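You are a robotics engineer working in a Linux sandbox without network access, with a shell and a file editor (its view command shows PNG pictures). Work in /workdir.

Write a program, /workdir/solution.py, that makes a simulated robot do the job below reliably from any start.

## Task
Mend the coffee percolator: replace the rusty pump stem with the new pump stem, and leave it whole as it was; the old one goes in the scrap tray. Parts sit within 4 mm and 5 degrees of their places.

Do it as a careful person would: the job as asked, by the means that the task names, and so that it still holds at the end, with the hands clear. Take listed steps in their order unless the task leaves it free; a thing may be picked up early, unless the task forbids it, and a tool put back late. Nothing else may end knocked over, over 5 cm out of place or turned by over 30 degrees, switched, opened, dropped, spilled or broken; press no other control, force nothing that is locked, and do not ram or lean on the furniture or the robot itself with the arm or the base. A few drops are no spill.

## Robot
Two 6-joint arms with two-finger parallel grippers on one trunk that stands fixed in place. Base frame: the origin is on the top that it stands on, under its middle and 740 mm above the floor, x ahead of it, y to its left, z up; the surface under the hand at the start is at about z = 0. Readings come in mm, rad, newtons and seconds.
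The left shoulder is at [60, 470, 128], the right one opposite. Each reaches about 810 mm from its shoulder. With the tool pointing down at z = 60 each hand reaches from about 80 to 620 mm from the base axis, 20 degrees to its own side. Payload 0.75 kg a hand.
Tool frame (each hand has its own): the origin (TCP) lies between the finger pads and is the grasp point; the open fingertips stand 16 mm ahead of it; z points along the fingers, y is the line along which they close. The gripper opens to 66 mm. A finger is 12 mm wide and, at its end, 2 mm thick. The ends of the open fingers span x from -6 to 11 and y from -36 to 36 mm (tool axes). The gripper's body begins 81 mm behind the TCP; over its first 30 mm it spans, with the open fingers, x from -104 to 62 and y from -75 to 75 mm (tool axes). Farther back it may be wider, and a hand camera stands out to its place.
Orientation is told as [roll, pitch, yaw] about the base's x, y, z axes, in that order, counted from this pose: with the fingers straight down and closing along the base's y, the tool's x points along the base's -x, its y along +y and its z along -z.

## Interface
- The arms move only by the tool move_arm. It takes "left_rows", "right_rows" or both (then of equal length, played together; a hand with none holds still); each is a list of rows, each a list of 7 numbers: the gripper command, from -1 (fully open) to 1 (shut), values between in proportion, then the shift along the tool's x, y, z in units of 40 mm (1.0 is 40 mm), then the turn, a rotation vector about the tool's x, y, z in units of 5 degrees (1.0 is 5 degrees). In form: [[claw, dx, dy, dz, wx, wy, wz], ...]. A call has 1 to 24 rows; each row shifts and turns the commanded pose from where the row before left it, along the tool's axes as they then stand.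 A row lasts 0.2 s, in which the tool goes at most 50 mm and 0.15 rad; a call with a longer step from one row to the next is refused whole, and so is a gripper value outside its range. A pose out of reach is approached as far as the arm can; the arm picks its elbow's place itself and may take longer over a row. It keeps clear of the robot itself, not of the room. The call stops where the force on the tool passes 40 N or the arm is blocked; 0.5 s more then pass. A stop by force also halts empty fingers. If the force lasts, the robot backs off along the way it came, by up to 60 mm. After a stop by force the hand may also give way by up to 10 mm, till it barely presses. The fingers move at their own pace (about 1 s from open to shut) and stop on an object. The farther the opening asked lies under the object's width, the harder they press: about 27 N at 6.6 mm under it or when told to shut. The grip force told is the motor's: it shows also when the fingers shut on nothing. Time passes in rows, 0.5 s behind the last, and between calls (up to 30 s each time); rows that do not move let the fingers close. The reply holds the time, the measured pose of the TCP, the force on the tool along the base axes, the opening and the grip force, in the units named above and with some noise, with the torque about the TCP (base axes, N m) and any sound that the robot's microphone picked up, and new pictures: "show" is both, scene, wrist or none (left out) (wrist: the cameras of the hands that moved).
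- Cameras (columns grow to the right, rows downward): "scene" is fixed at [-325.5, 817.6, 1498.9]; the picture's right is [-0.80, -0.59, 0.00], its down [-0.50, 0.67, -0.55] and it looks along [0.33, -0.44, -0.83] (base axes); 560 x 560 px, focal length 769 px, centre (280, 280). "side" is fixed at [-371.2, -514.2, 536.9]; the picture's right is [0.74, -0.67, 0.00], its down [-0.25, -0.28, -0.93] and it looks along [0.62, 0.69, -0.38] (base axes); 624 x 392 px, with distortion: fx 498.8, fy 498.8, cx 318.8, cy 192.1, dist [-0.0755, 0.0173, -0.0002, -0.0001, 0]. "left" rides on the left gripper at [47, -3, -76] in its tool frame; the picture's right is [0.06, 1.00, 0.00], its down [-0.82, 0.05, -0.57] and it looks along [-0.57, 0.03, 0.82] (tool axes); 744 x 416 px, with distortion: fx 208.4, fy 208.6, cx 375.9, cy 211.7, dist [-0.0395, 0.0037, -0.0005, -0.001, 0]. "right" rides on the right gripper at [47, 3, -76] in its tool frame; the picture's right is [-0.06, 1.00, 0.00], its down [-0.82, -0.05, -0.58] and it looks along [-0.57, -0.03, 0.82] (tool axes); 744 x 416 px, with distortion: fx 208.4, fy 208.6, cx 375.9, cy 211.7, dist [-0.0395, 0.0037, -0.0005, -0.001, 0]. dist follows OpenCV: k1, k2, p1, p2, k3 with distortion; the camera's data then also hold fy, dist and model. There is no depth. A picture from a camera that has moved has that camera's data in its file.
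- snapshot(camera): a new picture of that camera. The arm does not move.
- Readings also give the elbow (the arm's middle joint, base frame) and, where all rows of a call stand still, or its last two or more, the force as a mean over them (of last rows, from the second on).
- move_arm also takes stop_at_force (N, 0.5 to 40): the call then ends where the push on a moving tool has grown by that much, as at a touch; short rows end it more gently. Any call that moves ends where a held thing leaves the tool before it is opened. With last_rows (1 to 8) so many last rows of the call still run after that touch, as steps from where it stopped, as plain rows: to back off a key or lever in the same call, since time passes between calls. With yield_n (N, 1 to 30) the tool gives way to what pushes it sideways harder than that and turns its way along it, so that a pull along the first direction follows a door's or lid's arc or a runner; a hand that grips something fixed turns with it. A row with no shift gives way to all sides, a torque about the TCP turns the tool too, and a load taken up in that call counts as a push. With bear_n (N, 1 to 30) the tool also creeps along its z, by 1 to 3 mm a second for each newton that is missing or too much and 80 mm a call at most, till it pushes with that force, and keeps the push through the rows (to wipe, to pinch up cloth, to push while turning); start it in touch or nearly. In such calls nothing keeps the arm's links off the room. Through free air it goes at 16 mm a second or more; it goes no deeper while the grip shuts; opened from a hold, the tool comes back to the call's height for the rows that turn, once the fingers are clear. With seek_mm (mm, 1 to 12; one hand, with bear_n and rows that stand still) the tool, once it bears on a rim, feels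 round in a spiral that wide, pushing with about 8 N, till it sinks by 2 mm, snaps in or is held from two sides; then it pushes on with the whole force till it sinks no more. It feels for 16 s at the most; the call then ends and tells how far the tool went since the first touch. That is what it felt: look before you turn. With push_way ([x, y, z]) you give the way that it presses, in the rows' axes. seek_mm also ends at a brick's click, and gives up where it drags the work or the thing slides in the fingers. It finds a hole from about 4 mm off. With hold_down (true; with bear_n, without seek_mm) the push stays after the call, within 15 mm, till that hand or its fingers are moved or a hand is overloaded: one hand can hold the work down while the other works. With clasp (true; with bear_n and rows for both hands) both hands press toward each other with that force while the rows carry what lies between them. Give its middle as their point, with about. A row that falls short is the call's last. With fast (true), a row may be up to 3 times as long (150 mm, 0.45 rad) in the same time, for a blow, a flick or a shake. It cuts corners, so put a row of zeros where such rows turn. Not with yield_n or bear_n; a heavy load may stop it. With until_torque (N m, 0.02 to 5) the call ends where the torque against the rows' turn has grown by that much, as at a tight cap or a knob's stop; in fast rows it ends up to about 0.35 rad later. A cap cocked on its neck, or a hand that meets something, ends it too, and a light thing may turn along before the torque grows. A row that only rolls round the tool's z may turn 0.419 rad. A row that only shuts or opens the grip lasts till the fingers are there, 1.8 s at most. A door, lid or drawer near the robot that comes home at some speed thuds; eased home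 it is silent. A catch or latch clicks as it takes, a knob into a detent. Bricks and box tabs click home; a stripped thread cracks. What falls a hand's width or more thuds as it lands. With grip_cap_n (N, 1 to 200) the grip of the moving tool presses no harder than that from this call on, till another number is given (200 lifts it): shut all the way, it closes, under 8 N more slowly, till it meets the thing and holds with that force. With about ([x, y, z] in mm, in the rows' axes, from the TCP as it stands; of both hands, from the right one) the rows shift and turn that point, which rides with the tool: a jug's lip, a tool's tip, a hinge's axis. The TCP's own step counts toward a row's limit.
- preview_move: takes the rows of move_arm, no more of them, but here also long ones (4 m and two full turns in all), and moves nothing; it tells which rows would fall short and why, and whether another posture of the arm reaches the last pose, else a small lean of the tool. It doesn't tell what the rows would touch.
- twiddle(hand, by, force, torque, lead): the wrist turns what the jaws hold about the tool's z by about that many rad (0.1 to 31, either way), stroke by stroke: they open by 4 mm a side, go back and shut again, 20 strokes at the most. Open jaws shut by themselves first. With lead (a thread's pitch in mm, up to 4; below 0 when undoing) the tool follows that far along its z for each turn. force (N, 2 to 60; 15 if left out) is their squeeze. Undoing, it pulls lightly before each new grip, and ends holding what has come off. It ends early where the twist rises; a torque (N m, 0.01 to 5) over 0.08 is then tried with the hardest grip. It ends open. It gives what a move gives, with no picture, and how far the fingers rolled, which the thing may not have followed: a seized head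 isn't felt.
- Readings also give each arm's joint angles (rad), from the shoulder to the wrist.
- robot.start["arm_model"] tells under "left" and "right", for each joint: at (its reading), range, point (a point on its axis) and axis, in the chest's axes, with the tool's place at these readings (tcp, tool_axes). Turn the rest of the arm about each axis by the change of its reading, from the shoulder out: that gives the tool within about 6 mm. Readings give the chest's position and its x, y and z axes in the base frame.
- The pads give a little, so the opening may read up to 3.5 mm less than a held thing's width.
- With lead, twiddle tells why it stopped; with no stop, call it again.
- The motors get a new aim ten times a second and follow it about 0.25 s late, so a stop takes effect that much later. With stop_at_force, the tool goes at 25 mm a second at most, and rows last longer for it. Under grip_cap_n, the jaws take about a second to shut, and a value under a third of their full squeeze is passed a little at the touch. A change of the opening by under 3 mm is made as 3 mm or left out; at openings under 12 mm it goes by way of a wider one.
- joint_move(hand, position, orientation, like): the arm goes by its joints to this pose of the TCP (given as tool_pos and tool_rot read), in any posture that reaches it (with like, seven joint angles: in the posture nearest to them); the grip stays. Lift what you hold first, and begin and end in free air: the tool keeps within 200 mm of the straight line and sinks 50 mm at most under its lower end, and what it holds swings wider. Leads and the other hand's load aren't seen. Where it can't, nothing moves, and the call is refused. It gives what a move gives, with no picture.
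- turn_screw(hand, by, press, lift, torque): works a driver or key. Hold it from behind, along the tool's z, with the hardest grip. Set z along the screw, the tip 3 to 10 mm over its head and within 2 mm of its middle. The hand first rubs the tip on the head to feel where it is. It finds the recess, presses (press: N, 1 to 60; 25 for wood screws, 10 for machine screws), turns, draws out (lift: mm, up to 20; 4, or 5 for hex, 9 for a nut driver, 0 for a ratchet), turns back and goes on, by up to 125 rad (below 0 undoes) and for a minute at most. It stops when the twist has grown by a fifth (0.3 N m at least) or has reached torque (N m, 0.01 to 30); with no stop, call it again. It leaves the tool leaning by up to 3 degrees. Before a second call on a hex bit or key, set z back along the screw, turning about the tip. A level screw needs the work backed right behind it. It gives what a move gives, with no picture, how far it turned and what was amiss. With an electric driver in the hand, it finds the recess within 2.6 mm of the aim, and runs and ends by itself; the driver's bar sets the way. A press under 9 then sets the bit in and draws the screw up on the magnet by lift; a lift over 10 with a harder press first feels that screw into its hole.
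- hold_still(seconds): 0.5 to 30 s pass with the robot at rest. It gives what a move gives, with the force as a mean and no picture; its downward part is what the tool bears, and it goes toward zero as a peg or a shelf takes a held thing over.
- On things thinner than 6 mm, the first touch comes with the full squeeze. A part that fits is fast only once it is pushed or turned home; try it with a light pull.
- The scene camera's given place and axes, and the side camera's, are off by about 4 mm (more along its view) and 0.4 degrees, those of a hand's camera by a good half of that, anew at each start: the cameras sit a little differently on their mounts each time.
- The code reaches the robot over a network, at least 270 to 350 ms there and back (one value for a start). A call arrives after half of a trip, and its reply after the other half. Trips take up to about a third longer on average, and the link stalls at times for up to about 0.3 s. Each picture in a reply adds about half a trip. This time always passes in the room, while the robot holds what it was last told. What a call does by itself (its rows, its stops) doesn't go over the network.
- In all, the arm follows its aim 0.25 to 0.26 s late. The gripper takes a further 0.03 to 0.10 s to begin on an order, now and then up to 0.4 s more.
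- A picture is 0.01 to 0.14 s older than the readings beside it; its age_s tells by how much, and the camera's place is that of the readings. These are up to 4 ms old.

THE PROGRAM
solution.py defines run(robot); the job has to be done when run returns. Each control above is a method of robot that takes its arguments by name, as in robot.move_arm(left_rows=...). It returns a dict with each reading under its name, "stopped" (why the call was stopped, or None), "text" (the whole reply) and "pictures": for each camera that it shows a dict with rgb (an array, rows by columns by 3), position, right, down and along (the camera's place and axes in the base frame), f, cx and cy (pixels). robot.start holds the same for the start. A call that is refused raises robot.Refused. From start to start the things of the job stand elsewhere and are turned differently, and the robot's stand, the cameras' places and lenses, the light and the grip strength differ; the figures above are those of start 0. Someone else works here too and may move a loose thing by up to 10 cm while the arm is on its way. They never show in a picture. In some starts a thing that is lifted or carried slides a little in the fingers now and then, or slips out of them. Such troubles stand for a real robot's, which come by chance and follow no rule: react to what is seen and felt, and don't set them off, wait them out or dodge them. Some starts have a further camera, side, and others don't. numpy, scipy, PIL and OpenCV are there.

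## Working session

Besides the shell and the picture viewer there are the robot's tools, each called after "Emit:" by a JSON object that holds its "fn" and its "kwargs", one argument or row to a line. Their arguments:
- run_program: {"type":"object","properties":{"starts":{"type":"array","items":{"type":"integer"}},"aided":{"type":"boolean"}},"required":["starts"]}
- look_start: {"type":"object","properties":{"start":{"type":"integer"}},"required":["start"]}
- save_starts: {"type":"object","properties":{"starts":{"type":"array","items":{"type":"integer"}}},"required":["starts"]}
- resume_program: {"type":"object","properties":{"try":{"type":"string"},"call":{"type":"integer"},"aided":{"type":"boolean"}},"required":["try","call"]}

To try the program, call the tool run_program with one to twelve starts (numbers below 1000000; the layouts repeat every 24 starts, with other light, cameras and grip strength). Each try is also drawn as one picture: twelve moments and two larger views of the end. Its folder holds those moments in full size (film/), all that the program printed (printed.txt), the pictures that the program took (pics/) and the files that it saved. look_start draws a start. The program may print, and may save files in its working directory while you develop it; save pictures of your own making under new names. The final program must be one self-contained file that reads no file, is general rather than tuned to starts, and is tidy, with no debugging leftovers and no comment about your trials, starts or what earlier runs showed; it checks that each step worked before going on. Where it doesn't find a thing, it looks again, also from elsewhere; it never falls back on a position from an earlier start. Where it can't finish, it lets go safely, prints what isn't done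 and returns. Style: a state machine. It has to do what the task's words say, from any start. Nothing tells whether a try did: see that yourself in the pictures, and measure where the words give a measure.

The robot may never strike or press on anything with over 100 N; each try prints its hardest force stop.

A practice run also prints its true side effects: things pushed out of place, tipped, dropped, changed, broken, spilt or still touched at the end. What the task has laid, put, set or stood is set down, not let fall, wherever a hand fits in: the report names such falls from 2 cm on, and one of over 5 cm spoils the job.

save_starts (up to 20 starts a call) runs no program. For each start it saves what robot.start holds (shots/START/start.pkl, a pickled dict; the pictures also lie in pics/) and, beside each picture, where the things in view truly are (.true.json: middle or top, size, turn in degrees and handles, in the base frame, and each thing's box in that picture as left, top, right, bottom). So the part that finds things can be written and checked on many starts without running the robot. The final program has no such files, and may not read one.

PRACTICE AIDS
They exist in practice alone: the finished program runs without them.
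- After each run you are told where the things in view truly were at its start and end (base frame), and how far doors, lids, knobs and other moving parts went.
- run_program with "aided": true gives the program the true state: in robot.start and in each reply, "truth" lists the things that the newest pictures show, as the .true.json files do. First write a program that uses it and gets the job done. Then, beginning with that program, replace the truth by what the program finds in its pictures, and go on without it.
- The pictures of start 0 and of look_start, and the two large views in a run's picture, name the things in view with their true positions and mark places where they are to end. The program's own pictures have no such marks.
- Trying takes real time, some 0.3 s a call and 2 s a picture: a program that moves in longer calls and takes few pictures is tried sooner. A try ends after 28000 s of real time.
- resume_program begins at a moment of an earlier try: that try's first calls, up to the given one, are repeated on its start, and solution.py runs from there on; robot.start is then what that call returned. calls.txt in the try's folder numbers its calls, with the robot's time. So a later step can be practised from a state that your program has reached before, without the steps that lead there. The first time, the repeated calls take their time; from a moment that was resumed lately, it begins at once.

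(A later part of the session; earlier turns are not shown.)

```bash
cd /workdir; ls; ls dev; wc -l src/*; cat dev/build.sh; cat dev/lg.sh; cat dev/drop.py
```

```text
__pycache__
dev
pics
runs
shots
solution.py
src
start0
a1.py
a2.py
a3.py
a4.py
a5.py
a6.py
an.py
base.py
build.sh
drop.py
drops.py
e1.py
e2.py
e3.py
e4.py
e5.py
fallen.py
hook.py
lg.sh
lib.py
sheet.py
src_v13
sub.py
t1.py
t2.py
t3.py
t4.py
t5.py
t6.py
t7.py
t8.py
t_find.py
t_fit.py
t_lens.py
t_map.py
z1.py
z2.py
z3.py
z4.py
   82 src/00_head.py
  145 src/10_view.py
  194 src/20_parts.py
   73 src/25_find.py
  251 src/30_arm.py
   84 src/35_things.py
  659 src/40_job.py
 1488 total
#!/bin/bash
# build.sh [final | drop P MAX SEED PARTS]
cd /workdir; cat src/*.py > solution.py; [ "$1" = final ] || cat dev/hook.py >> solution.py
if [ "$1" = drop ]; then echo "DROP_P, DROP_MAX, DROP_SEED, DROP_PARTS = $2, $3, $4, '${5:-lid spreader basket rusty stem new stem}'" >> solution.py; cat dev/drop.py >> solution.py; fi
python3 -m py_compile solution.py && wc -l solution.py
#!/bin/bash
# lg.sh run pattern n name : log lines after a pattern, compact, with the truth of one thing
grep -m1 -A$3 "$2" /workdir/runs/$1/log.txt | python3 -c "
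import sys,re
for l in sys.stdin:
    l=l.rstrip()
    if 'TRUE' in l or l.startswith('DROP'):
        m=re.search(r\"\('$4', (\[.*?\]), (\d+)\)\", l); print('   T', m.group(1) if m else '-', m.group(2) if m else '')
    else: print(re.sub(r' +',' ',re.sub(r' rot \[.*| tilt \d+ spot.*| d \[.*?\]','',l))[:150])"

# deliberate drops, for testing
_D = dict(n=0, rng=None)
_play2 = Arm.play
def _dropping(self, rows, **k):
    if _D['rng'] is None: _D['rng'] = np.random.default_rng(int(abs(self.robot.start['left_tool_pos'][0] * 1000 + self.robot.start['right_tool_pos'][1] * 77 + DROP_SEED)))
    fr = _sys._getframe(1); names = []
    while fr: names.append(fr.f_code.co_name); job = fr.f_locals.get('self') if fr.f_code.co_name == 'run' and 'self' in fr.f_locals else locals().get('job'); fr = fr.f_back
    if self.loaded and not k and len(rows) >= 5 and 'travel' in names and _D['n'] < DROP_MAX and job.part.name in DROP_PARTS and _D['rng'].random() < DROP_P:
        _D['n'] += 1
        n = int(_D['rng'].integers(1, min(len(rows) - 1, 21)))
        rows = [list(r) for r in rows[:n + 3]]
        for r in rows[n:]: r[0] = 1 - 2 * (self.opening + 10) / 66
        o = self.robot.move_arm(**{self.side + '_rows': rows}, show='none'); self.read(o); self.aim = (self.tcp, self.read_axes)
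        o = self.robot.hold_still(seconds=1.5)
        o = self.robot.snapshot(camera='scene')
        print('DROP', job.part.name, 'row', n, 'tcp', self.tcp, [t for t in _true()])
        raise Trouble('dropped on purpose')
    return _play2(self, rows, **k)
Arm.play = _dropping
```

```bash
cd /workdir; cat src/00_head.py src/10_view.py src/20_parts.py
```

```text
"""Mend the coffee percolator: swap its rusty pump stem for the new one.

Lid, spreader and basket are lifted out and parked on the table, the rusty stem
is stood in the scrap tray, and the percolator is built up again round the new
stem. The arms are soft and their readings are off by millimetres and degrees,
so every grasp and every fit is guided by the hand's own camera.

Lengths are in mm, in the base frame.
"""
from collections import defaultdict, namedtuple
from dataclasses import dataclass
from enum import Enum
from functools import partial
from itertools import islice, product
from typing import Callable

import cv2
import numpy as np
from scipy import ndimage
from scipy.spatial.transform import Rotation

UP = np.array([0.0, 0.0, 1.0])


def unit(v):
    return v / np.linalg.norm(v, axis=-1, keepdims=True)


def turn(rotvec):
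    return Rotation.from_rotvec(rotvec).as_matrix()


def turn_onto(a, b):
    """The shortest rotation that takes direction a onto direction b."""
    axis = np.cross(a, b)
    sine = np.linalg.norm(axis)
    return turn(axis * np.arctan2(sine, a @ b) / sine) if sine > 1e-9 else np.eye(3)


def angle_between(a, b):
    return np.degrees(np.arccos(np.clip(a @ b, -1.0, 1.0)))


def apart(a, b):
    """Distance seen from above."""
    return np.linalg.norm(np.asarray(a)[..., :2] - np.asarray(b)[..., :2], axis=-1)


def at_height(place, z):
    return np.array([place[0], place[1], z], float)


def ramp(value, zero, one):
    return np.clip((value - zero) / (one - zero), 0.0, 1.0)


def grid(middle, reach, step):
    """Points on the table's plane, in a square round middle."""
    steps = np.arange(-round(reach / step), round(reach / step) + 1) * float(step)
    return np.stack(np.meshgrid(middle[0] + steps, middle[1] + steps, 0.0, indexing="ij"), -1).reshape(-1, 3)


def circle(radius, count, z=0.0):
    a = np.arange(count) * 2 * np.pi / count
    return np.stack([radius * np.cos(a), radius * np.sin(a), np.full(count, z)], -1)


class Pose(namedtuple("Pose", "foot axis")):
    """Where a round part is: the middle of its underside, and its axis."""

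    def point(self, height):
        return self.foot + height * self.axis

    def place(self, points):
        return points @ turn_onto(UP, self.axis).T + self.foot

    def lean(self):
        return angle_between(self.axis, UP)


def upright(place, z=0.0):
    return Pose(at_height(place, z), UP)


# ---------------------------------------------------------------- pictures

class View:
    """A picture together with the place and axes of its camera."""

    def __init__(self, picture, position=None, axes=None):
        self.rgb = np.asarray(picture["rgb"], np.float32)[..., :3] / 255
        self.position = np.array(picture["position"], float) if position is None else position
        self.axes = self.axes_of(picture) if axes is None else axes
        self.focal = np.array([picture["f"], picture.get("fy", picture["f"])], float)
        self.centre = np.array([picture["cx"], picture["cy"]], float)
        self.dist = np.array(picture.get("dist", np.zeros(5)), float)
        self.clear = np.ones(self.rgb.shape[:2], np.uint8)
        self.discs = []
        self._maps = {}

    @staticmethod
    def axes_of(picture):
        u, _, vt = np.linalg.svd(np.array([picture[k] for k in ("right", "down", "along")], float))
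        return u @ vt

    def pixel(self, points):
        c = (points - self.position) @ self.axes.T
        depth = np.maximum(c[..., 2], 1e-3)
        x, y = c[..., 0] / depth, c[..., 1] / depth
        k1, k2, p1, p2, k3 = self.dist
        r2 = np.minimum(x * x + y * y, 7.0)
        gain = 1 + r2 * (k1 + r2 * (k2 + r2 * k3))
        u = x * gain + 2 * p1 * x * y + p2 * (r2 + 2 * x * x)
        v = y * gain + p1 * (r2 + 2 * y * y) + 2 * p2 * x * y
        return np.stack([u, v], -1) * self.focal + self.centre

    def undistorted(self, pixels):
        """The rays through pixels, in the camera's axes."""
        if not len(pixels):
            return np.zeros((0, 3))
        (fx, fy), (cx, cy) = self.focal, self.centre
        matrix = np.array([[fx, 0, cx], [0, fy, cy], [0, 0, 1]])
        flat = cv2.undistortPointsIter(np.asarray(pixels, float).reshape(-1, 1, 2), matrix, self.dist,
                                       None, None, (cv2.TERM_CRITERIA_COUNT, 20, 0))[:, 0]
        return unit(np.c_[flat, np.ones(len(flat))])

    def lookup(self, image, pixels):
        """Nearest-pixel values; outside the picture, those of its border."""
        rows, cols = image.shape[:2]
        return image[np.clip(np.rint(pixels[..., 1]), 0, rows - 1).astype(int),
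                     np.clip(np.rint(pixels[..., 0]), 0, cols - 1).astype(int)]

    def shows(self, points, pixels, discs=()):
        """Which points lie in the picture, behind neither a finger nor a disc."""
        rows, cols = self.clear.shape
        seen = ((pixels > 2) & (pixels < (cols - 3, rows - 3))).all(-1) & (self.lookup(self.clear, pixels) > 0)
        return seen & self.unhidden(self.position, points, [*self.discs, *discs])

    @staticmethod
    def unhidden(eye, points, discs):
        seen, lines = np.ones(points.shape[:-1], bool), points - eye
        for middle, normal, radius in discs:
            share = ((middle - eye) @ normal) / (lines @ normal + 1e-9)
            off = np.linalg.norm(eye + lines * share[..., None] - middle, axis=-1)
            seen &= ~((share > 0) & (share < 0.995) & (off < radius))
        return seen

    def colour(self, name):
        """How surely each pixel is table, metal, blue, red or rust, from 0 to 1."""
        if name not in self._maps:
            soft = cv2.GaussianBlur(self.rgb, (0, 0), 0.7)
            r, g, b = np.log(soft + 0.03).transpose(2, 0, 1)
            light, yellow, red = soft.max(2), (r + g) / 2 - b, r - g
            sample = (yellow > 0.35) & (red > -0.2) & (red < 0.3) & (light > 0.3) & (self.clear > 0)
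            if sample.sum() > 2000:
                red, share = red - np.median(red[sample]), yellow / np.median(yellow[sample])
            else:
                share = yellow / 0.65
            neutral = ramp(abs(red), 0.26, 0.16)
            self._maps.update(
                table=ramp(share, 0.55, 0.78) * ramp(abs(red), 0.18, 0.1) * ramp(light, 0.14, 0.22),
                metal=ramp(share, 0.75, 0.5) * ramp(yellow, -0.5, -0.3) * neutral * ramp(light, 0.14, 0.24),
                blue=ramp(b - r, 0.3, 0.55) * ramp(b - g, 0.08, 0.25),
                red=ramp(red, 0.3, 0.55),
                rust=ramp(red, 0.12, 0.3) * ramp(light, 0.08, 0.16))
        return self._maps[name]

    def share(self, name, points, discs=()):
        """The share of a colour over the last axis of points, and how many of them are in view."""
        pixels = self.pixel(points)
        seen = self.shows(points, pixels, discs)
        return (self.lookup(self.colour(name), pixels) * seen).mean(-1), seen.mean(-1)

    def slopes(self, blur):
        """Colour slopes along columns and rows, relative to the local brightness."""
        if blur not in self._maps:
            soft = cv2.GaussianBlur(self.rgb, (0, 0), blur)
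            scale = blur / (soft.mean(2, keepdims=True) + 0.12)
            self._maps[blur] = np.stack([np.gradient(soft, axis=1) * scale, np.gradient(soft, axis=0) * scale], 2)
        return self._maps[blur]

    def dark_spots(self):
        """The rays to small dark spots, such as perforations."""
        if "spots" not in self._maps:
            blob = ndimage.gaussian_laplace(np.log(self.rgb.mean(2) + 0.03), 1.1)
            peak = (blob == ndimage.maximum_filter(blob, 3)) & (blob > 0.05) & (self.clear > 0)
            v, u = np.add(np.nonzero(peak[1:-1, 1:-1]), 1)
            left, right, above, below = blob[v, u - 1], blob[v, u + 1], blob[v - 1, u], blob[v + 1, u]
            bend_u, bend_v = left + right - 2 * blob[v, u] - 1e-9, above + below - 2 * blob[v, u] - 1e-9
            pixels = np.c_[u + 0.5 * (left - right) / bend_u, v + 0.5 * (above - below) / bend_v]
            self._maps["spots"] = self.undistorted(pixels[(bend_u / bend_v > 0.4) & (bend_u / bend_v < 2.5)])
        return self._maps["spots"] @ self.axes

    def edges(self, pixels, normals, senses, reach):
        """For each pixel, how far along its normal the nearest strong edge lies (else NaN).

        A sense is the way the colour changes along the normal; zeros take any change."""
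        steps = np.arange(-reach - 1.0, reach + 1.01, 0.5)
        line = pixels[:, None] + steps[None, :, None] * normals[:, None]
        side = (normals[:, ::-1] * (1, -1))[:, None]
        profile = 0
        for k in (-1.0, 0.0, 1.0):
            at = (line + k * side).astype(np.float32)
            profile = profile + cv2.remap(self.rgb, at[..., 0], at[..., 1], cv2.INTER_CUBIC,
                                          borderMode=cv2.BORDER_REPLICATE) / 3
        change = ndimage.gaussian_filter1d(profile, 1.2, axis=1, order=1, mode="nearest") * 2
        slope = np.where(senses.any(1)[:, None], np.einsum("nsc,nc->ns", change, senses),
                         np.linalg.norm(change, axis=2))
        strength = slope / (profile.mean(2) + 0.12)
        peak = (slope[:, 1:-1] >= slope[:, :-2]) & (slope[:, 1:-1] > slope[:, 2:])
        merit = np.sqrt(np.maximum(strength[:, 1:-1], 0)) * peak / (1 + 0.5 * (steps[1:-1] / reach) ** 2)
        n, best = np.arange(len(pixels)), merit.argmax(1) + 1
        a, b, c = slope[n, best - 1], slope[n, best], slope[n, best + 1]
        found = peak[n, best - 1] & (strength[n, best] > 0.045)
        return np.where(found, steps[best] + 0.25 * (a - c) / np.minimum(a - 2 * b + c, -1e-9), np.nan)


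def robust_step(predict, state, misses, prior, spread, scale):
    """One Gauss-Newton step that leaves outliers aside. predict(state) is to grow by misses."""
    now = predict(state)
    slope = np.stack([(predict(state + step) - now) / step.sum() for step in np.diag(spread * 1e-3)], 1)
    change = np.zeros(len(state))
    for _ in range(5):
        weight = 1 / (1 + ((misses - slope @ change) / scale) ** 2) ** 2
        normal = slope.T @ (slope * weight[:, None]) + np.diag(spread ** -2.0)
        change = np.linalg.solve(normal, slope.T @ (weight * misses) + (prior - state) / spread ** 2)
    return state + change, misses - slope @ change


# ---------------------------------------------------------------- the parts and their outlines

ANY = np.zeros(3)
LIGHTER = np.full(3, 0.58)
UNRED = np.array([-0.9, -0.4, 0.0])
NEAR_SIDE, FAR_SIDE = (-0.7, 0.7), (1.5, 4.8)

# An edge round the axis. sense: how the colour changes outward; arc: the angles that show, 0 facing the camera.
Ring = namedtuple("Ring", "radius height count sense arc", defaults=(ANY, (0, 2 * np.pi)))
# The two sides of a round rod.
Rod = namedtuple("Rod", "radius low high count")


class Shape(namedtuple("Shape", "radius height rings rods holes solids", defaults=((), None, ()))):
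    """holes: (height, radii of the circles of holes); solids: (height, radius) of discs that hide things."""

    def outline(self, pose, eye):
        """Points on the edges, the way outward at each, the edges' tangents, senses and numbers."""
        to_eye = eye - pose.foot
        toward = unit(to_eye - (to_eye @ pose.axis) * pose.axis + (1e-6, 0, 0))
        across = np.cross(pose.axis, toward)
        pieces = []
        for ring in self.rings:
            a = np.linspace(*ring.arc, 2 * ring.count + 1)[1::2, None]
            out, tangent = np.cos(a) * toward + np.sin(a) * across, np.cos(a) * across - np.sin(a) * toward
            pieces.append((pose.point(ring.height) + ring.radius * out, out, tangent, ring.sense))
        for rod in self.rods:
            out = np.repeat([across, -across], rod.count, 0)
            heights = np.tile(np.linspace(rod.low, rod.high, rod.count), 2)[:, None]
            pieces.append((pose.point(heights) + rod.radius * out, out, np.tile(pose.axis, (len(out), 1)), ANY))
        columns = [(p, out, tangent, np.tile(sense, (len(p), 1)), np.full(len(p), number))
                   for number, (p, out, tangent, sense) in enumerate(pieces)]
        return [np.concatenate(column) for column in zip(*columns)]

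    def discs(self, pose, margin=0.0):
        return [(pose.point(height), pose.axis, radius + margin) for height, radius in self.solids]

    def inside(self, pose):
        """Some points well within the part."""
        return pose.place(np.concatenate([circle(0.6 * r, int(r / 3), height) for height, r in self.solids]))

    def middle(self, pose):
        return pose.point(self.height / 2)

    def lowest(self, pose):
        return min(pose.point(height)[2] - r * np.hypot(*pose.axis[:2]) for height, r in self.solids)

    def resting(self, place, leans):
        """The poses in which the part lies on place, at each of these leans and all round."""
        axes = [way for lean in np.radians(leans) for way in circle(np.sin(lean), 1 + int(36 * np.sin(lean)), np.cos(lean))]
        poses = [Pose(place - self.height / 2 * axis, axis) for axis in axes]
        return [Pose(pose.foot + (place[2] - self.lowest(pose)) * UP, pose.axis) for pose in poses]


POT = Shape(58.0, 125.0, [Ring(53.8, 125, 120), Ring(49.9, 125, 60), Ring(57.8, 1, 20, ANY, NEAR_SIDE)],
            solids=[(125, 53.3), (85, 53.3), (50, 53.3), (20, 53.3)])
LID = Shape(54.5, 49.0, [Ring(54.5, 8, 140)], solids=[(8, 54.0), (25, 11), (35, 14), (44, 12)])
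SPREADER = Shape(45.0, 15.0, [Ring(45.1, 3, 110), Ring(9.3, 15, 20), Ring(5.5, 15, 16, LIGHTER)],
                 holes=(3, 15 + 4.81 * np.arange(6)), solids=[(3, 44.6), (9, 9), (15, 5)])
BASKET = Shape(44.0, 40.0, [Ring(44, 40, 110), Ring(40.8, 40, 50), Ring(8.6, 40, 20), Ring(5.4, 40, 16, LIGHTER)],
               holes=(3, 13 + 4.8 * np.arange(6)), solids=[(0, 42), (20, 43), (39, 43.5)])
STEM = Shape(25.0, 118.0, [Ring(25, 2, 60), Ring(11, 56, 30), Ring(4.6, 116.5, 24, ANY, FAR_SIDE)],
             [Rod(4.5, 64, 112, 10)], solids=[(2, 24.5), (55, 10.8)] + [(h, 4.2) for h in (*range(60, 115, 5), 116)])
STEM_IN_POT = STEM._replace(rings=[Ring(4.6, 116.5, 40, UNRED, FAR_SIDE), Ring(11, 56, 24, UNRED)],
                            rods=[Rod(4.5, 80, 114, 8)])
# A part that has fallen over shows other edges as well.
LID_FALLEN = LID._replace(rings=[Ring(54.5, 7, 110), Ring(47.5, 0, 30)])
SPREADER_FALLEN = SPREADER._replace(rings=[*SPREADER.rings, Ring(8.5, 0, 20)])
BASKET_FALLEN = BASKET._replace(rings=[*BASKET.rings, Ring(42.6, -0.1, 110), Ring(8.5, -0.1, 20)],
                                rods=[Rod(43.8, 4, 36, 14)])
STEM_FALLEN = STEM._replace(rings=[Ring(11, 54, 16), Ring(25, 1, 50), Ring(4.5, 118, 8)],
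                            rods=[Rod(4.5, 18, 46, 10), Rod(4.5, 62, 114, 18)])

# How far a part may be from where it is expected: sideways and in height (mm), and in lean (degrees).
Slack = namedtuple("Slack", "reach height lean")
# support: the share of the visible outline that lies on edges; points, holes: how many edge points and holes agree.
Sighting = namedtuple("Sighting", "pose support points holes")


def outline_in(view, shape, pose):
    """The outline's points, with their pixels, normals, senses and edge numbers, and which ones show."""
    points, out, tangents, senses, numbers = shape.outline(pose, view.position)
    pixels = view.pixel(points)
    normals = unit(view.pixel(points + 0.01 * tangents) - pixels)[:, ::-1] * (1, -1)
    normals *= np.sign(((view.pixel(points + 0.01 * out) - pixels) * normals).sum(1))[:, None]
    return points, pixels, normals, senses, numbers, view.shows(points, pixels, shape.discs(pose))


def match_outline(view, shape, pose, shifts, blur):
    """For each shift of the pose, how well the outline lies on edges of the picture."""
    points, _, normals, senses, _, _ = outline_in(view, shape, pose)
    keep = np.nonzero(View.unhidden(view.position, points, shape.discs(pose)))[0][::2]
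    moved, normals, senses = points[keep] + shifts[:, None], normals[keep], senses[keep]
    pixels = view.pixel(moved)
    slopes = view.lookup(view.slopes(blur), pixels)
    across = slopes[..., 0, :] * normals[:, :1] + slopes[..., 1, :] * normals[:, 1:]
    along = np.linalg.norm(slopes[..., 0, :] * normals[:, 1:] - slopes[..., 1, :] * normals[:, :1], axis=-1)
    edge = np.where(senses.any(1), (across * senses).sum(-1), np.linalg.norm(across, axis=-1))
    seen = view.shows(moved, pixels)
    return (np.tanh(np.maximum(edge - 1.5 * along, 0) / 0.15) * seen).sum(1) / (seen.sum(1) + 0.15 * len(keep))


def hole_radii(view, rays, pose, height):
    """How far from the axis the rays meet the perforated face."""
    middle = pose.point(height)
    reach = ((middle - view.position) @ pose.axis) / np.minimum(rays @ pose.axis, -1e-3)
    return np.linalg.norm(view.position + rays * reach[:, None] - middle, axis=1)


def fit_outline(view, shape, pose, expected, slack, reaches):
    """Draw the outline onto the picture's edges, which are sought within ever fewer pixels."""
    pivot, frame = shape.rings[0].height, turn_onto(UP, expected.axis)

    def pose_of(state):
        axis = frame @ unit(np.r_[state[3:], 1.0])
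        return Pose(state[:3] - pivot * axis, axis)

    slant = pose.axis @ frame
    state = np.r_[pose.point(pivot), slant[:2] / slant[2]]
    prior = np.r_[state[:2], expected.point(pivot)[2], 0.0, 0.0]
    spread = np.r_[30.0, 30.0, slack.height, np.radians([slack.lean] * 2)]
    rays = np.zeros((0, 3))
    for reach in reaches:
        _, pixels, normals, senses, _, seen = outline_in(view, shape, pose_of(state))
        if seen.sum() < 12:
            return Sighting(pose, 0.0, 0, 0)
        misses = np.full(len(seen), np.nan)
        misses[seen] = view.edges(pixels[seen], normals[seen], senses[seen], reach)
        used = np.isfinite(misses)
        wanted = misses[used]
        scale = view.focal[0] / np.linalg.norm(state[:3] - view.position)
        if shape.holes and reach <= 2:
            height, radii = shape.holes
            off = radii - hole_radii(view, view.dark_spots(), pose_of(state), height)[:, None]
            off = off[np.arange(len(off)), abs(off).argmin(1)]
            rays, wanted = view.dark_spots()[abs(off) < 2], np.r_[wanted, scale * off[abs(off) < 2]]

        def predict(s):
            p = pose_of(s)
            along = (view.pixel(shape.outline(p, view.position)[0][used]) * normals[used]).sum(1)
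            return np.r_[along, scale * hole_radii(view, rays, p, shape.holes[0])] if len(rays) else along

        state, left = robust_step(predict, state, wanted, prior, spread, max(0.8, 0.6 * reach))
    points = int((abs(left[:used.sum()]) < 1.0).sum())
    support = points / max(seen.sum(), 0.2 * len(seen))
    return Sighting(pose_of(state), support, points, int((abs(left[used.sum():]) < 0.45).sum()))


def leaning(pose, degrees, pivot):
    """The pose, and the same leant all round by each of these angles, about the height pivot."""
    turns = [np.radians(angle) * way for angle in degrees for way in circle(1.0, 8) @ turn_onto(UP, pose.axis).T]
    axes = [pose.axis] + [turn(rotvec) @ pose.axis for rotvec in turns]
    return [Pose(pose.point(pivot) - pivot * axis, axis) for axis in axes]


def merit(sighting):
    return sighting.points * sighting.support + sighting.holes


def sharpen(view, shape, sighting, expected, slack):
    """Edges that lie close together may have been mistaken for each other: try other heights, leans and places."""
    pivot, shifts, starts = shape.rings[0].height, grid((0, 0), 4, 1), []
    middle = sighting.pose.point(pivot)
    line = view.position - middle
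    for z in expected.point(pivot)[2] + np.linspace(-1, 1, 5) * slack.height:
        level = Pose(middle + line * (z - middle[2]) / line[2] - pivot * expected.axis, expected.axis)
        for pose in leaning(level, [slack.lean], pivot):
            scores = match_outline(view, shape, pose, shifts, 1.0)
            starts.append((scores.max(), Pose(pose.foot + shifts[scores.argmax()], pose.axis)))
    poses = [sighting.pose] + [pose for _, pose in sorted(starts, key=lambda start: -start[0])[:4]]
    return max([sighting] + [fit_outline(view, shape, p, expected, slack, (4, 3, 2, 1.5, 1.5)) for p in poses], key=merit)


def sight(view, shape, guesses, slack):
    """Find a part within the slack of one of the guessed poses."""
    step = float(np.clip(slack.reach / 12, 1.0, 4.0))
    size = view.focal[0] / np.linalg.norm(guesses[0].point(shape.rings[0].height) - view.position)
    blur = float(np.clip(np.round(step * size), 2, 6) / 2)
    shifts, starts = grid((0, 0), slack.reach, step), []
    for guess in guesses:
        scores = match_outline(view, shape, guess, shifts, blur)
        starts += [(score, Pose(guess.foot + shift, guess.axis), guess)
                   for score, shift in peaks(shifts, scores, -1, 2 * step + 1)]
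    found = [(fit_outline(view, shape, guesses[0], guesses[0], slack, (2, 1.5, 1.5)), guesses[0])]
    for _, pose, guess in sorted(starts, key=lambda start: -start[0])[:3 + min(len(guesses) // 4, 7)]:
        found.append((fit_outline(view, shape, pose, guess, slack, (5, 3, 2, 1.5)), guess))
    best, guess = max(found, key=lambda f: merit(f[0]))
    if max(slack.height, slack.lean) > 2:
        best = sharpen(view, shape, best, guess, slack)
    if 0.4 < best.support < 0.85:
        best = sharpen(view, shape, best, guess, slack)
    return best
```

```bash
cd /workdir; cat src/25_find.py src/30_arm.py src/35_things.py
```

```text
# ---------------------------------------------------------------- rough finding, by colour, in any camera

def facing(view, places, offsets):
    """Points given as (toward the camera, across, up) from each place."""
    toward = unit((view.position - places) * (1, 1, 0) + (1e-6, 0, 0))
    across = np.cross(UP, toward)
    offsets = np.asarray(offsets, float)
    return places[:, None] + offsets[:, :1] * toward[:, None] + offsets[:, 1:2] * across[:, None] + offsets[:, 2:] * UP


def pot_score(view, places):
    body = np.concatenate([circle(47, 8, z) for z in (8, 45, 85, 120)])
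    beside = [(0, y, z) for y in (-72, 72) for z in (30, 70, 120)] + [(-68, y, 140) for y in (-30, 0, 30)]
    before = [(72, 0, 0), (64, 35, 0), (64, -35, 0)]
    blue, _ = view.share("blue", facing(view, places, body))
    table, _ = view.share("table", facing(view, places, body))
    spill, _ = view.share("blue", facing(view, places, beside + before))
    ground, _ = view.share("table", facing(view, places, beside + before))
    return blue * (1 + 0.5 * ground - 1.5 * spill) - table


def tray_score(view, places):
    red, _ = view.share("red", places[:, None] + np.r_[circle(30, 8, 10), circle(62, 16, 15)])
    spill, _ = view.share("red", places[:, None] + circle(125, 16, 15))
    return red - spill


def stem_score(view, places):
    """A round patch of metal with the table all round it, and more metal over it."""
    foot = places[:, None] + np.r_[circle(11.25, 6, 4), circle(19.5, 12, 4)]
    top = places[:, None] + np.r_[circle(7, 4, 56), circle(1, 2, 117)]
    beside = facing(view, places, np.r_[circle(36, 12), circle(49, 12)])
    patch = view.share("metal", foot)[0] * (0.4 + 0.6 * view.share("table", beside)[0]) - view.share("metal", beside)[0]
    return patch * (0.75 + 0.25 * view.share("metal", top)[0])


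def litter_score(view, places, colour, discs):
    """Something small of this colour that lies about, however it is turned, and is behind none of the discs."""
    patch = np.concatenate([circle(radius, radius // 2 + 1, 18) for radius in (8, 20, 32, 44)])
    inside, _ = view.share(colour, places[:, None] + patch, discs)
    spill, _ = view.share(colour, places[:, None] + circle(90, 20), discs)
    return np.tanh(4 * inside) * (1 - spill) + 0.3 * inside - spill


def tray_corners(view, place):
    """The corners of the tray, if a hand's camera shows most of it near place."""
    places = grid(place, 210, 5) + 20 * UP
    red = (view.share("red", places[:, None])[0] > 0.5).reshape(2 * (int(np.sqrt(len(places))),))
    red = places[ndimage.binary_opening(red).ravel()]
    patch = red[apart(red, np.median(red, 0)) < 170] if len(red) else red
    if len(patch) < 100:
        return None
    box = cv2.minAreaRect(patch[:, :2].astype(np.float32))
    return cv2.boxPoints(box).astype(float) if 110 < min(box[1]) and max(box[1]) < 220 else None


def in_tray(view, place, radius):
    red, shown = view.share("red", place + circle(radius + 10, 24))
    return red > 0.5 * shown


def peaks(places, scores, least, spacing, count=3):
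    """The best places that are well apart, as (score, place)."""
    scores, found = scores.copy(), []
    while len(found) < count and scores.max() > least:
        best = scores.argmax()
        near = apart(places, places[best]) < spacing
        top = near & (scores >= scores[best] - 0.08 * abs(scores[best]))
        found.append((scores[best], places[top].mean(0)))
        scores[near] = -np.inf
    return found


# ---------------------------------------------------------------- one arm with its hand and camera

FINGERS_DOWN = np.diag([-1.0, 1.0, -1.0])
TILTS = (10, 14, 18, 22, 26, 30, 35, 40)
FULL_OPENING, SHUT = 66.0, 1.0
# The outline of a finger as its camera sees it, in tool axes, with y counted from the pad.
FINGER = np.array([[15.07, 18.36, -18.69], [9.06, 0.09, 16.04], [-0.95, -0.15, 15.4], [-23.72, 6.27, -45.63]])
FINGER_BACK = np.array([[-24.0, 8.0, -70.0], [25.0, 90.0, -62.0], [24.0, 62.0, -40.0], [18.0, 30.0, -27.0]])
# The hand's bulk as balls (x, y, z, radius); those of a finger with y counted from the pad.
FINGER_BALLS = np.array([[4, 2, 11, 5], [3, 5, -5, 10], [0, 10, -25, 16], [0, 20, -52, 27]], float)
BODY_BALLS = np.array([[x, y, -96, 15] for x in range(-89, 48, 17) for y in range(-60, 61, 20)]
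                      + [[50, 0, -84, 22], [0, 0, -150, 50], [0, 0, -205, 50]], float)

# What was learnt at a place: how the hand is truly turned against its readings, and the table's height in them.
Bearing = namedtuple("Bearing", "place skew floor")


class Trouble(Exception):
    """A step did not work."""


def clearance(tcp, axes, opening, posts):
    """How near the hand comes to upright posts (x, y, radius, top)."""
    finger = FINGER_BALLS + (0, opening / 2, 0, 0)
    balls = np.r_[finger, finger * (1, -1, 1, 1), BODY_BALLS]
    middles = (tcp + balls[:, :3] @ axes.T)[:, None]
    beside, above = apart(middles, posts) - posts[:, 2], middles[..., 2] - posts[:, 3]
    gaps = np.where((beside > 0) & (above > 0), np.hypot(beside, above), np.maximum(beside, above))
    return (gaps - balls[:, 3:]).min()


def squeezed(pose, flat=False):
    """How a pose in the hand turns about the TCP as the pads shut: on the part's faces if flat, else on its sides."""
    pads = np.array([0.0, 1.0, 0.0])
    axis = pads * np.sign(pose.axis[1]) if flat else unit(pose.axis * (1 - pads))
    return Pose(turn_onto(pose.axis, axis) @ pose.foot, axis)


class Arm:
    """Poses are those read, but turned about the TCP by the hand's skew, so that upright things look upright."""

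    def __init__(self, robot, side):
        self.robot, self.side = robot, side
        model = robot.start["arm_model"][side]
        joints = np.array(model["point"], float)
        self.shoulder = joints[1] + robot.start["chest position"]
        self.length = np.linalg.norm(joints[3] - joints[1]) + np.linalg.norm(joints[5] - joints[3])
        self.hand_length = np.linalg.norm(model["tcp"] - joints[5])
        self.home = self.shoulder + (230, 0, 190)
        self.skew, self.floor, self.bearings = np.eye(3), 0.0, []
        self.lens = self.lens_axes = None
        self.lens_measured = self.loaded = False
        self.claw = -1.0
        self.read(robot.start)
        self.aim = (self.tcp, self.read_axes)

    def read(self, reply):
        self.tcp = np.array(reply[self.side + "_tool_pos"], float)
        self.read_axes = Rotation.from_euler("xyz", reply[self.side + "_tool_rot"]).as_matrix() @ FINGERS_DOWN
        self.opening = reply[self.side + "_grip_width"]

    @property
    def axes(self):
        return self.read_axes @ self.skew

    def to_hand(self, pose):
        return Pose(self.axes.T @ (pose.foot - self.tcp), self.axes.T @ pose.axis)

    def from_hand(self, pose):
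        return Pose(self.tcp + self.axes @ pose.foot, self.axes @ pose.axis)

    # -- seeing

    def look(self):
        """A picture from the hand's camera, with the fingers masked."""
        picture = self.play([self.still_row()], show="wrist")["pictures"][self.side]
        if not self.lens_measured:
            self.lens = self.read_axes.T @ (picture["position"] - self.tcp)
            self.lens_axes = View.axes_of(picture) @ self.read_axes
            self.measure_lens(picture)
        view = View(picture, self.lens, self.lens_axes)
        for sign in (-1, 1):
            corners = (np.r_[FINGER, FINGER_BACK] + (0, self.opening / 2, 0)) * (1, sign, 1)
            cv2.fillPoly(view.clear, [np.rint(view.pixel(corners)).astype(np.int32)], 0)
        view.clear = cv2.erode(view.clear, np.ones((7, 7), np.uint8))
        return self.orient(view)

    def orient(self, view):
        view.position, view.axes = self.tcp + self.axes @ self.lens, self.lens_axes @ self.axes.T
        return view

    def measure_lens(self, picture):
        """Mend the camera's place on the hand, from where it sees the fingers."""
        view = View(picture, self.lens, self.lens_axes)
        sides = np.diff(FINGER, axis=0)
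        points = (FINGER[:-1, None] + sides[:, None] * np.linspace(0.12, 0.88, 12)[:, None]).reshape(-1, 3)
        points, tangents = points + (0, self.opening / 2, 0), np.repeat(sides, 12, 0)
        points, tangents = np.r_[points * (1, -1, 1), points], np.r_[tangents * (1, -1, 1), tangents]
        error = np.zeros(3)
        for reach in (16, 12, 8, 5, 3, 2):
            pixels = view.pixel(points - error)
            normals = unit(view.pixel(points - error + 0.01 * tangents) - pixels)[:, ::-1] * (1, -1)
            normals[len(points) // 2:] *= -1
            misses = view.edges(pixels, normals, np.tile(LIGHTER, (len(points), 1)), reach)
            used = np.isfinite(misses)
            error, left = robust_step(lambda e: (view.pixel(points[used] - e) * normals[used]).sum(1), error,
                                      misses[used], np.zeros(3), np.full(3, 3.0), max(0.8, 0.6 * reach))
        if (abs(left) < 0.8).sum() > 0.7 * len(points):
            self.lens, self.lens_measured = self.lens + error, True

    def level(self, view, pose, height):
        """Learn from a thing known to stand upright at this height over the table; returns its mended pose."""
        in_hand = self.to_hand(pose)
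        self.skew = self.read_axes.T @ turn_onto(pose.axis, UP) @ self.axes
        pose = self.from_hand(in_hand)
        self.floor = pose.foot[2] - height
        self.bearings = [b for b in self.bearings if apart(b.place, pose.foot) > 60]
        self.bearings.append(Bearing(pose.foot, self.skew, self.floor))
        self.orient(view)
        return pose

    def recall(self, place):
        """Take up what was learnt nearest to a place."""
        if self.bearings:
            _, self.skew, self.floor = min(self.bearings, key=lambda b: apart(b.place, place))

    # -- reach

    def attitude(self, place, tilt, swing=0.0):
        """Tool axes with the fingers leaning by tilt degrees away from the shoulder, then swung about the vertical."""
        way = np.asarray(place)[:2] - self.shoulder[:2]
        heading = np.degrees(np.arctan2(way[1], way[0])) + swing
        return Rotation.from_euler("yz", [-tilt, heading], degrees=True).as_matrix() @ FINGERS_DOWN

    def wrist(self, tcp, axes):
        return tcp - self.hand_length * axes[:, 2] - self.shoulder

    def reaches(self, tcp, axes):
        """Whether the elbow stays bent, the wrist in front of the shoulder and its three joints in their range."""
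        wrist = self.wrist(tcp, axes)
        span = np.linalg.norm(wrist)
        if span > self.length - 18 or wrist @ unit((tcp - self.shoulder) * (1, 1, 0)) < 140:
            return False
        slope = np.arcsin(wrist[2] / span) - np.arccos(span / self.length)
        outward = unit(wrist * (1, 1, 0))
        forearm = np.cos(slope) * outward + np.sin(slope) * UP
        hinge = unit(np.cross(forearm, axes[:, 2]))
        return (angle_between(np.cross(UP, outward), hinge) < 115 and 18 < angle_between(forearm, axes[:, 2]) < 119
                and angle_between(hinge, axes[:, 1]) < 160)

    def within_reach(self, tcp, axes):
        """The nearest place to tcp, at the same height, that the wrist can serve."""
        wrist = self.wrist(tcp, axes)
        room = np.sqrt(max((self.length - 8) ** 2 - wrist[2] ** 2, 0))
        return tcp - unit(wrist * (1, 1, 0)) * max(np.linalg.norm(wrist[:2]) - room, 0)

    def viewpoint(self, place, axes, z):
        """Where the TCP has to be, at height z, for its camera to have place well in view."""
        lens, line = axes @ self.lens, axes @ (-0.21, 0.0, 0.98)
        return at_height(place - lens + line * (z + lens[2] - place[2]) / line[2], z)

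    # -- moving

    def still_row(self):
        return [self.claw, 0, 0, 0, 0, 0, 0]

    def rows_to(self, tcp, read_axes, pace):
        (start, axes), rows = self.aim, []
        twist = Rotation.from_matrix(axes.T @ read_axes).as_rotvec()
        count = int(max(1, np.ceil(np.linalg.norm(tcp - start) / pace), np.ceil(np.linalg.norm(twist) / 0.11)))
        for k in range(count):
            shift = (axes @ turn(twist * k / count)).T @ (tcp - start) / count
            rows.append([self.claw, *(shift / 40).tolist(), *(np.degrees(twist) / count / 5).tolist()])
        self.aim = (tcp, read_axes)
        return rows

    def play(self, rows, show="none", **options):
        """Run rows and return the last reply. Any stop but an expected touch is trouble."""
        for first in range(0, len(rows), 24):
            reply = self.robot.move_arm(**{self.side + "_rows": rows[first:first + 24]}, show=show, **options)
            self.read(reply)
            stopped = reply["stopped"] or ""
            if stopped or "short" in reply["text"]:
                self.aim = (self.tcp, self.read_axes)
                if options and "as much as was asked" in stopped:
                    break
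                raise Trouble(f"the {self.side} arm {stopped or 'fell short'}")
        if self.loaded and self.opening < SHUT:
            raise Trouble(f"the {self.side} hand lost what it held")
        return reply

    def follow(self, poses, pace):
        self.play([row for tcp, axes in poses for row in self.rows_to(self.within_reach(tcp, axes), axes, pace)])

    def travel(self, tcp, axes, over, pace=36.0):
        """Up to the height over, across, and down to tcp."""
        self.recall(tcp)
        (here, turned), read_axes = self.aim, axes @ self.skew.T
        poses = [(at_height(here, over), turned)] if here[2] < over - 5 else []
        poses += [(at_height(tcp, over), read_axes)] if tcp[2] < over - 5 else []
        self.follow(poses + [(tcp, read_axes)], pace)

    def rise(self, z):
        if self.aim[0][2] < z:
            self.follow([(at_height(self.aim[0], z), self.aim[1])], 14.0)

    def hang(self, place, z):
        """Rise to z and bring the hand over place, with its fingers hanging down."""
        tilt = next((tilt for tilt in TILTS if self.reaches(at_height(place, z), self.attitude(place, tilt))), TILTS[-1])
        self.travel(at_height(place, z), self.attitude(place, tilt), over=z, pace=25.0)

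    def nudge(self, shift, axes=None):
        """Move by shift from where the hand is; the aim keeps its lead over the soft joints."""
        aim_axes = self.aim[1] if axes is None else axes @ self.axes.T @ self.aim[1]
        self.follow([(self.aim[0] + shift, aim_axes)], 10.0)

    def glide(self, point, goal, axes=None, within=1.5):
        """Bring a point of the hand down goal's axis to its foot, in ever shorter steps that each mend the course."""
        idle = 0
        for _ in range(16):
            miss = goal.foot - self.tcp - self.axes @ point
            left = -miss @ goal.axis
            aside = miss + left * goal.axis
            idle += left < 1
            if left < 1 and (np.linalg.norm(aside) < within or idle > 4):
                return
            if axes is not None and left > 12:
                self.nudge(aside + (self.axes - axes) @ point - (0.5 * left + 1.5) * goal.axis, axes)
            else:
                self.nudge(aside - np.clip(left, 0, 0.5 * max(left, 0) + 1.5) * goal.axis)
        raise Trouble(f"the {self.side} hand does not get down")

    def feel_down(self, depth, force=7.0):
        """Sink by depth at the most; tells whether something was touched."""
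        rows = self.rows_to(self.aim[0] - depth * UP, self.aim[1], 3.0)
        return bool(self.play(rows, stop_at_force=force)["stopped"])

    def set_opening(self, opening):
        self.claw = float(np.clip(1 - 2 * opening / FULL_OPENING, -1, 1))

    def grip(self, opening):
        self.loaded = False
        self.set_opening(opening)
        self.play([self.still_row()] * 2)
        return self.opening

    def go_home(self):
        if apart(self.tcp, self.home) > 30 or self.tcp[2] < self.home[2] - 40:
            self.travel(self.home, self.attitude(self.home, 10), over=max(self.aim[0][2], 270 if self.loaded else 230))


# ---------------------------------------------------------------- what is known of the things and the table

Where = Enum("Where", "POT TABLE TRAY HAND LOST")
CLEAR = 160.0  # with its underside at this height a carried part passes over the open pot and a standing stem
LEANING, TOPPLED = 12.0, 48.0  # degrees from which a part counts as leaning on something, and as fallen over


# How a part is dealt with once it has fallen over. leans: those at which it may come to rest; pinches: (radius, height)
# of the points where it can be taken from the side; flat: whether the fingers then close along its axis; slants: the
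# angles at which they may come; opening: how wide; tipping: up to which lean it rights itself when it is let go.
Fallen = namedtuple("Fallen", "shape leans pinches flat slants opening tipping")
FALLEN_LID = Fallen(LID_FALLEN, (0, 10, 20, 30, 40, 139), [(48, 7)], True, (-20, -10, 0, 10, 20), 44, 55)
FALLEN_SPREADER = Fallen(SPREADER_FALLEN, (0, 10, 20, 30, 45, 60, 120, 135, 162, 178), [(41, 1.5)], True,
                         (-45, -30, -15, 0, 15, 30, 45), 26, 55)
FALLEN_BASKET = Fallen(BASKET_FALLEN, (0, 10, 20, 30, 40, 50, 88, 166, 178), [(41, 20)], True, (-10, 0, 10), 64, 50)
FALLEN_STEM = Fallen(STEM_FALLEN, (0, 15, 70, 80, 90, 100, 110), [(0, 76), (0, 96), (0, 36)], False,
                     (-36, -24, -12, 0, 12, 24), 30, 30)


@dataclass(eq=False)
class Thing:
    name: str
    shape: Shape
    spread: float           # how far it stands out from its middle
    score: Callable = None  # how much places look like it from afar, as it stands before it is handled
    where: Where = Where.LOST
    pose: Pose = None       # where it was last seen; in the hand's axes while it is held


@dataclass(eq=False)
class Part(Thing):
    colour: str = "metal"
    fallen: Fallen = None
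    seat: float = 0.0       # height of its underside in the percolator
    mouth: float = 0.0      # height of its underside where it may first meet something on its way in
    grip: float = 0.0       # height of the TCP over its underside when it is held
    width: float = 0.0      # what the fingers then read
    opening: float = 0.0    # how wide they come for it
    seated: bool = False
    grasp: Pose = None      # its pose in the hand when it was taken, or after it last slid
    gathered: bool = False  # whether it is held from the side, to be stood up
    failures: int = 0

    def stands(self):
        return self.where in (Where.TABLE, Where.TRAY) and self.pose.lean() < LEANING


@dataclass
class Search:
    """How far the search for a thing has got."""
    rounds: int = 0
    leads: tuple = ()       # places still to be looked at in this round
    tried: tuple = ()


class Missing(Trouble):
    """A thing has to be sought."""

    def __init__(self, thing, why="is not where it was"):
        super().__init__(f"the {thing.name} {why}")
        self.thing = thing


class Table:
    """Where the pictures show bare table, and where something unknown may stand."""

    def __init__(self, views, things):
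        self.places = grid((250, 0), 700, 10)
        square = (int(np.sqrt(len(self.places))),) * 2
        bare = np.max([view.share("table", self.places[:, None])[0] for view in views], 0) > 0.5
        bare = ndimage.binary_closing(bare.reshape(square))
        known = np.min([apart(self.places, thing.pose.foot) - thing.spread for thing in things], 0) < 30
        unknown = ndimage.binary_opening(~bare & ~known.reshape(square), iterations=2)
        self.bare_round = ndimage.distance_transform_edt(bare).ravel() * 10
        self.open_round = ndimage.distance_transform_edt(~unknown) * 10
        border = self.places[(unknown & ~ndimage.binary_erosion(unknown)).ravel()]
        self.posts = np.c_[border[:, :2], np.tile((5.0, 265.0), (len(border), 1))]

    def openness(self, places):
        """How far places are from anything unknown."""
        cells = np.clip(np.rint((places - self.places[0]) / 10).astype(int), 0, len(self.open_round) - 1)
        return self.open_round[cells[..., 0], cells[..., 1]]
```

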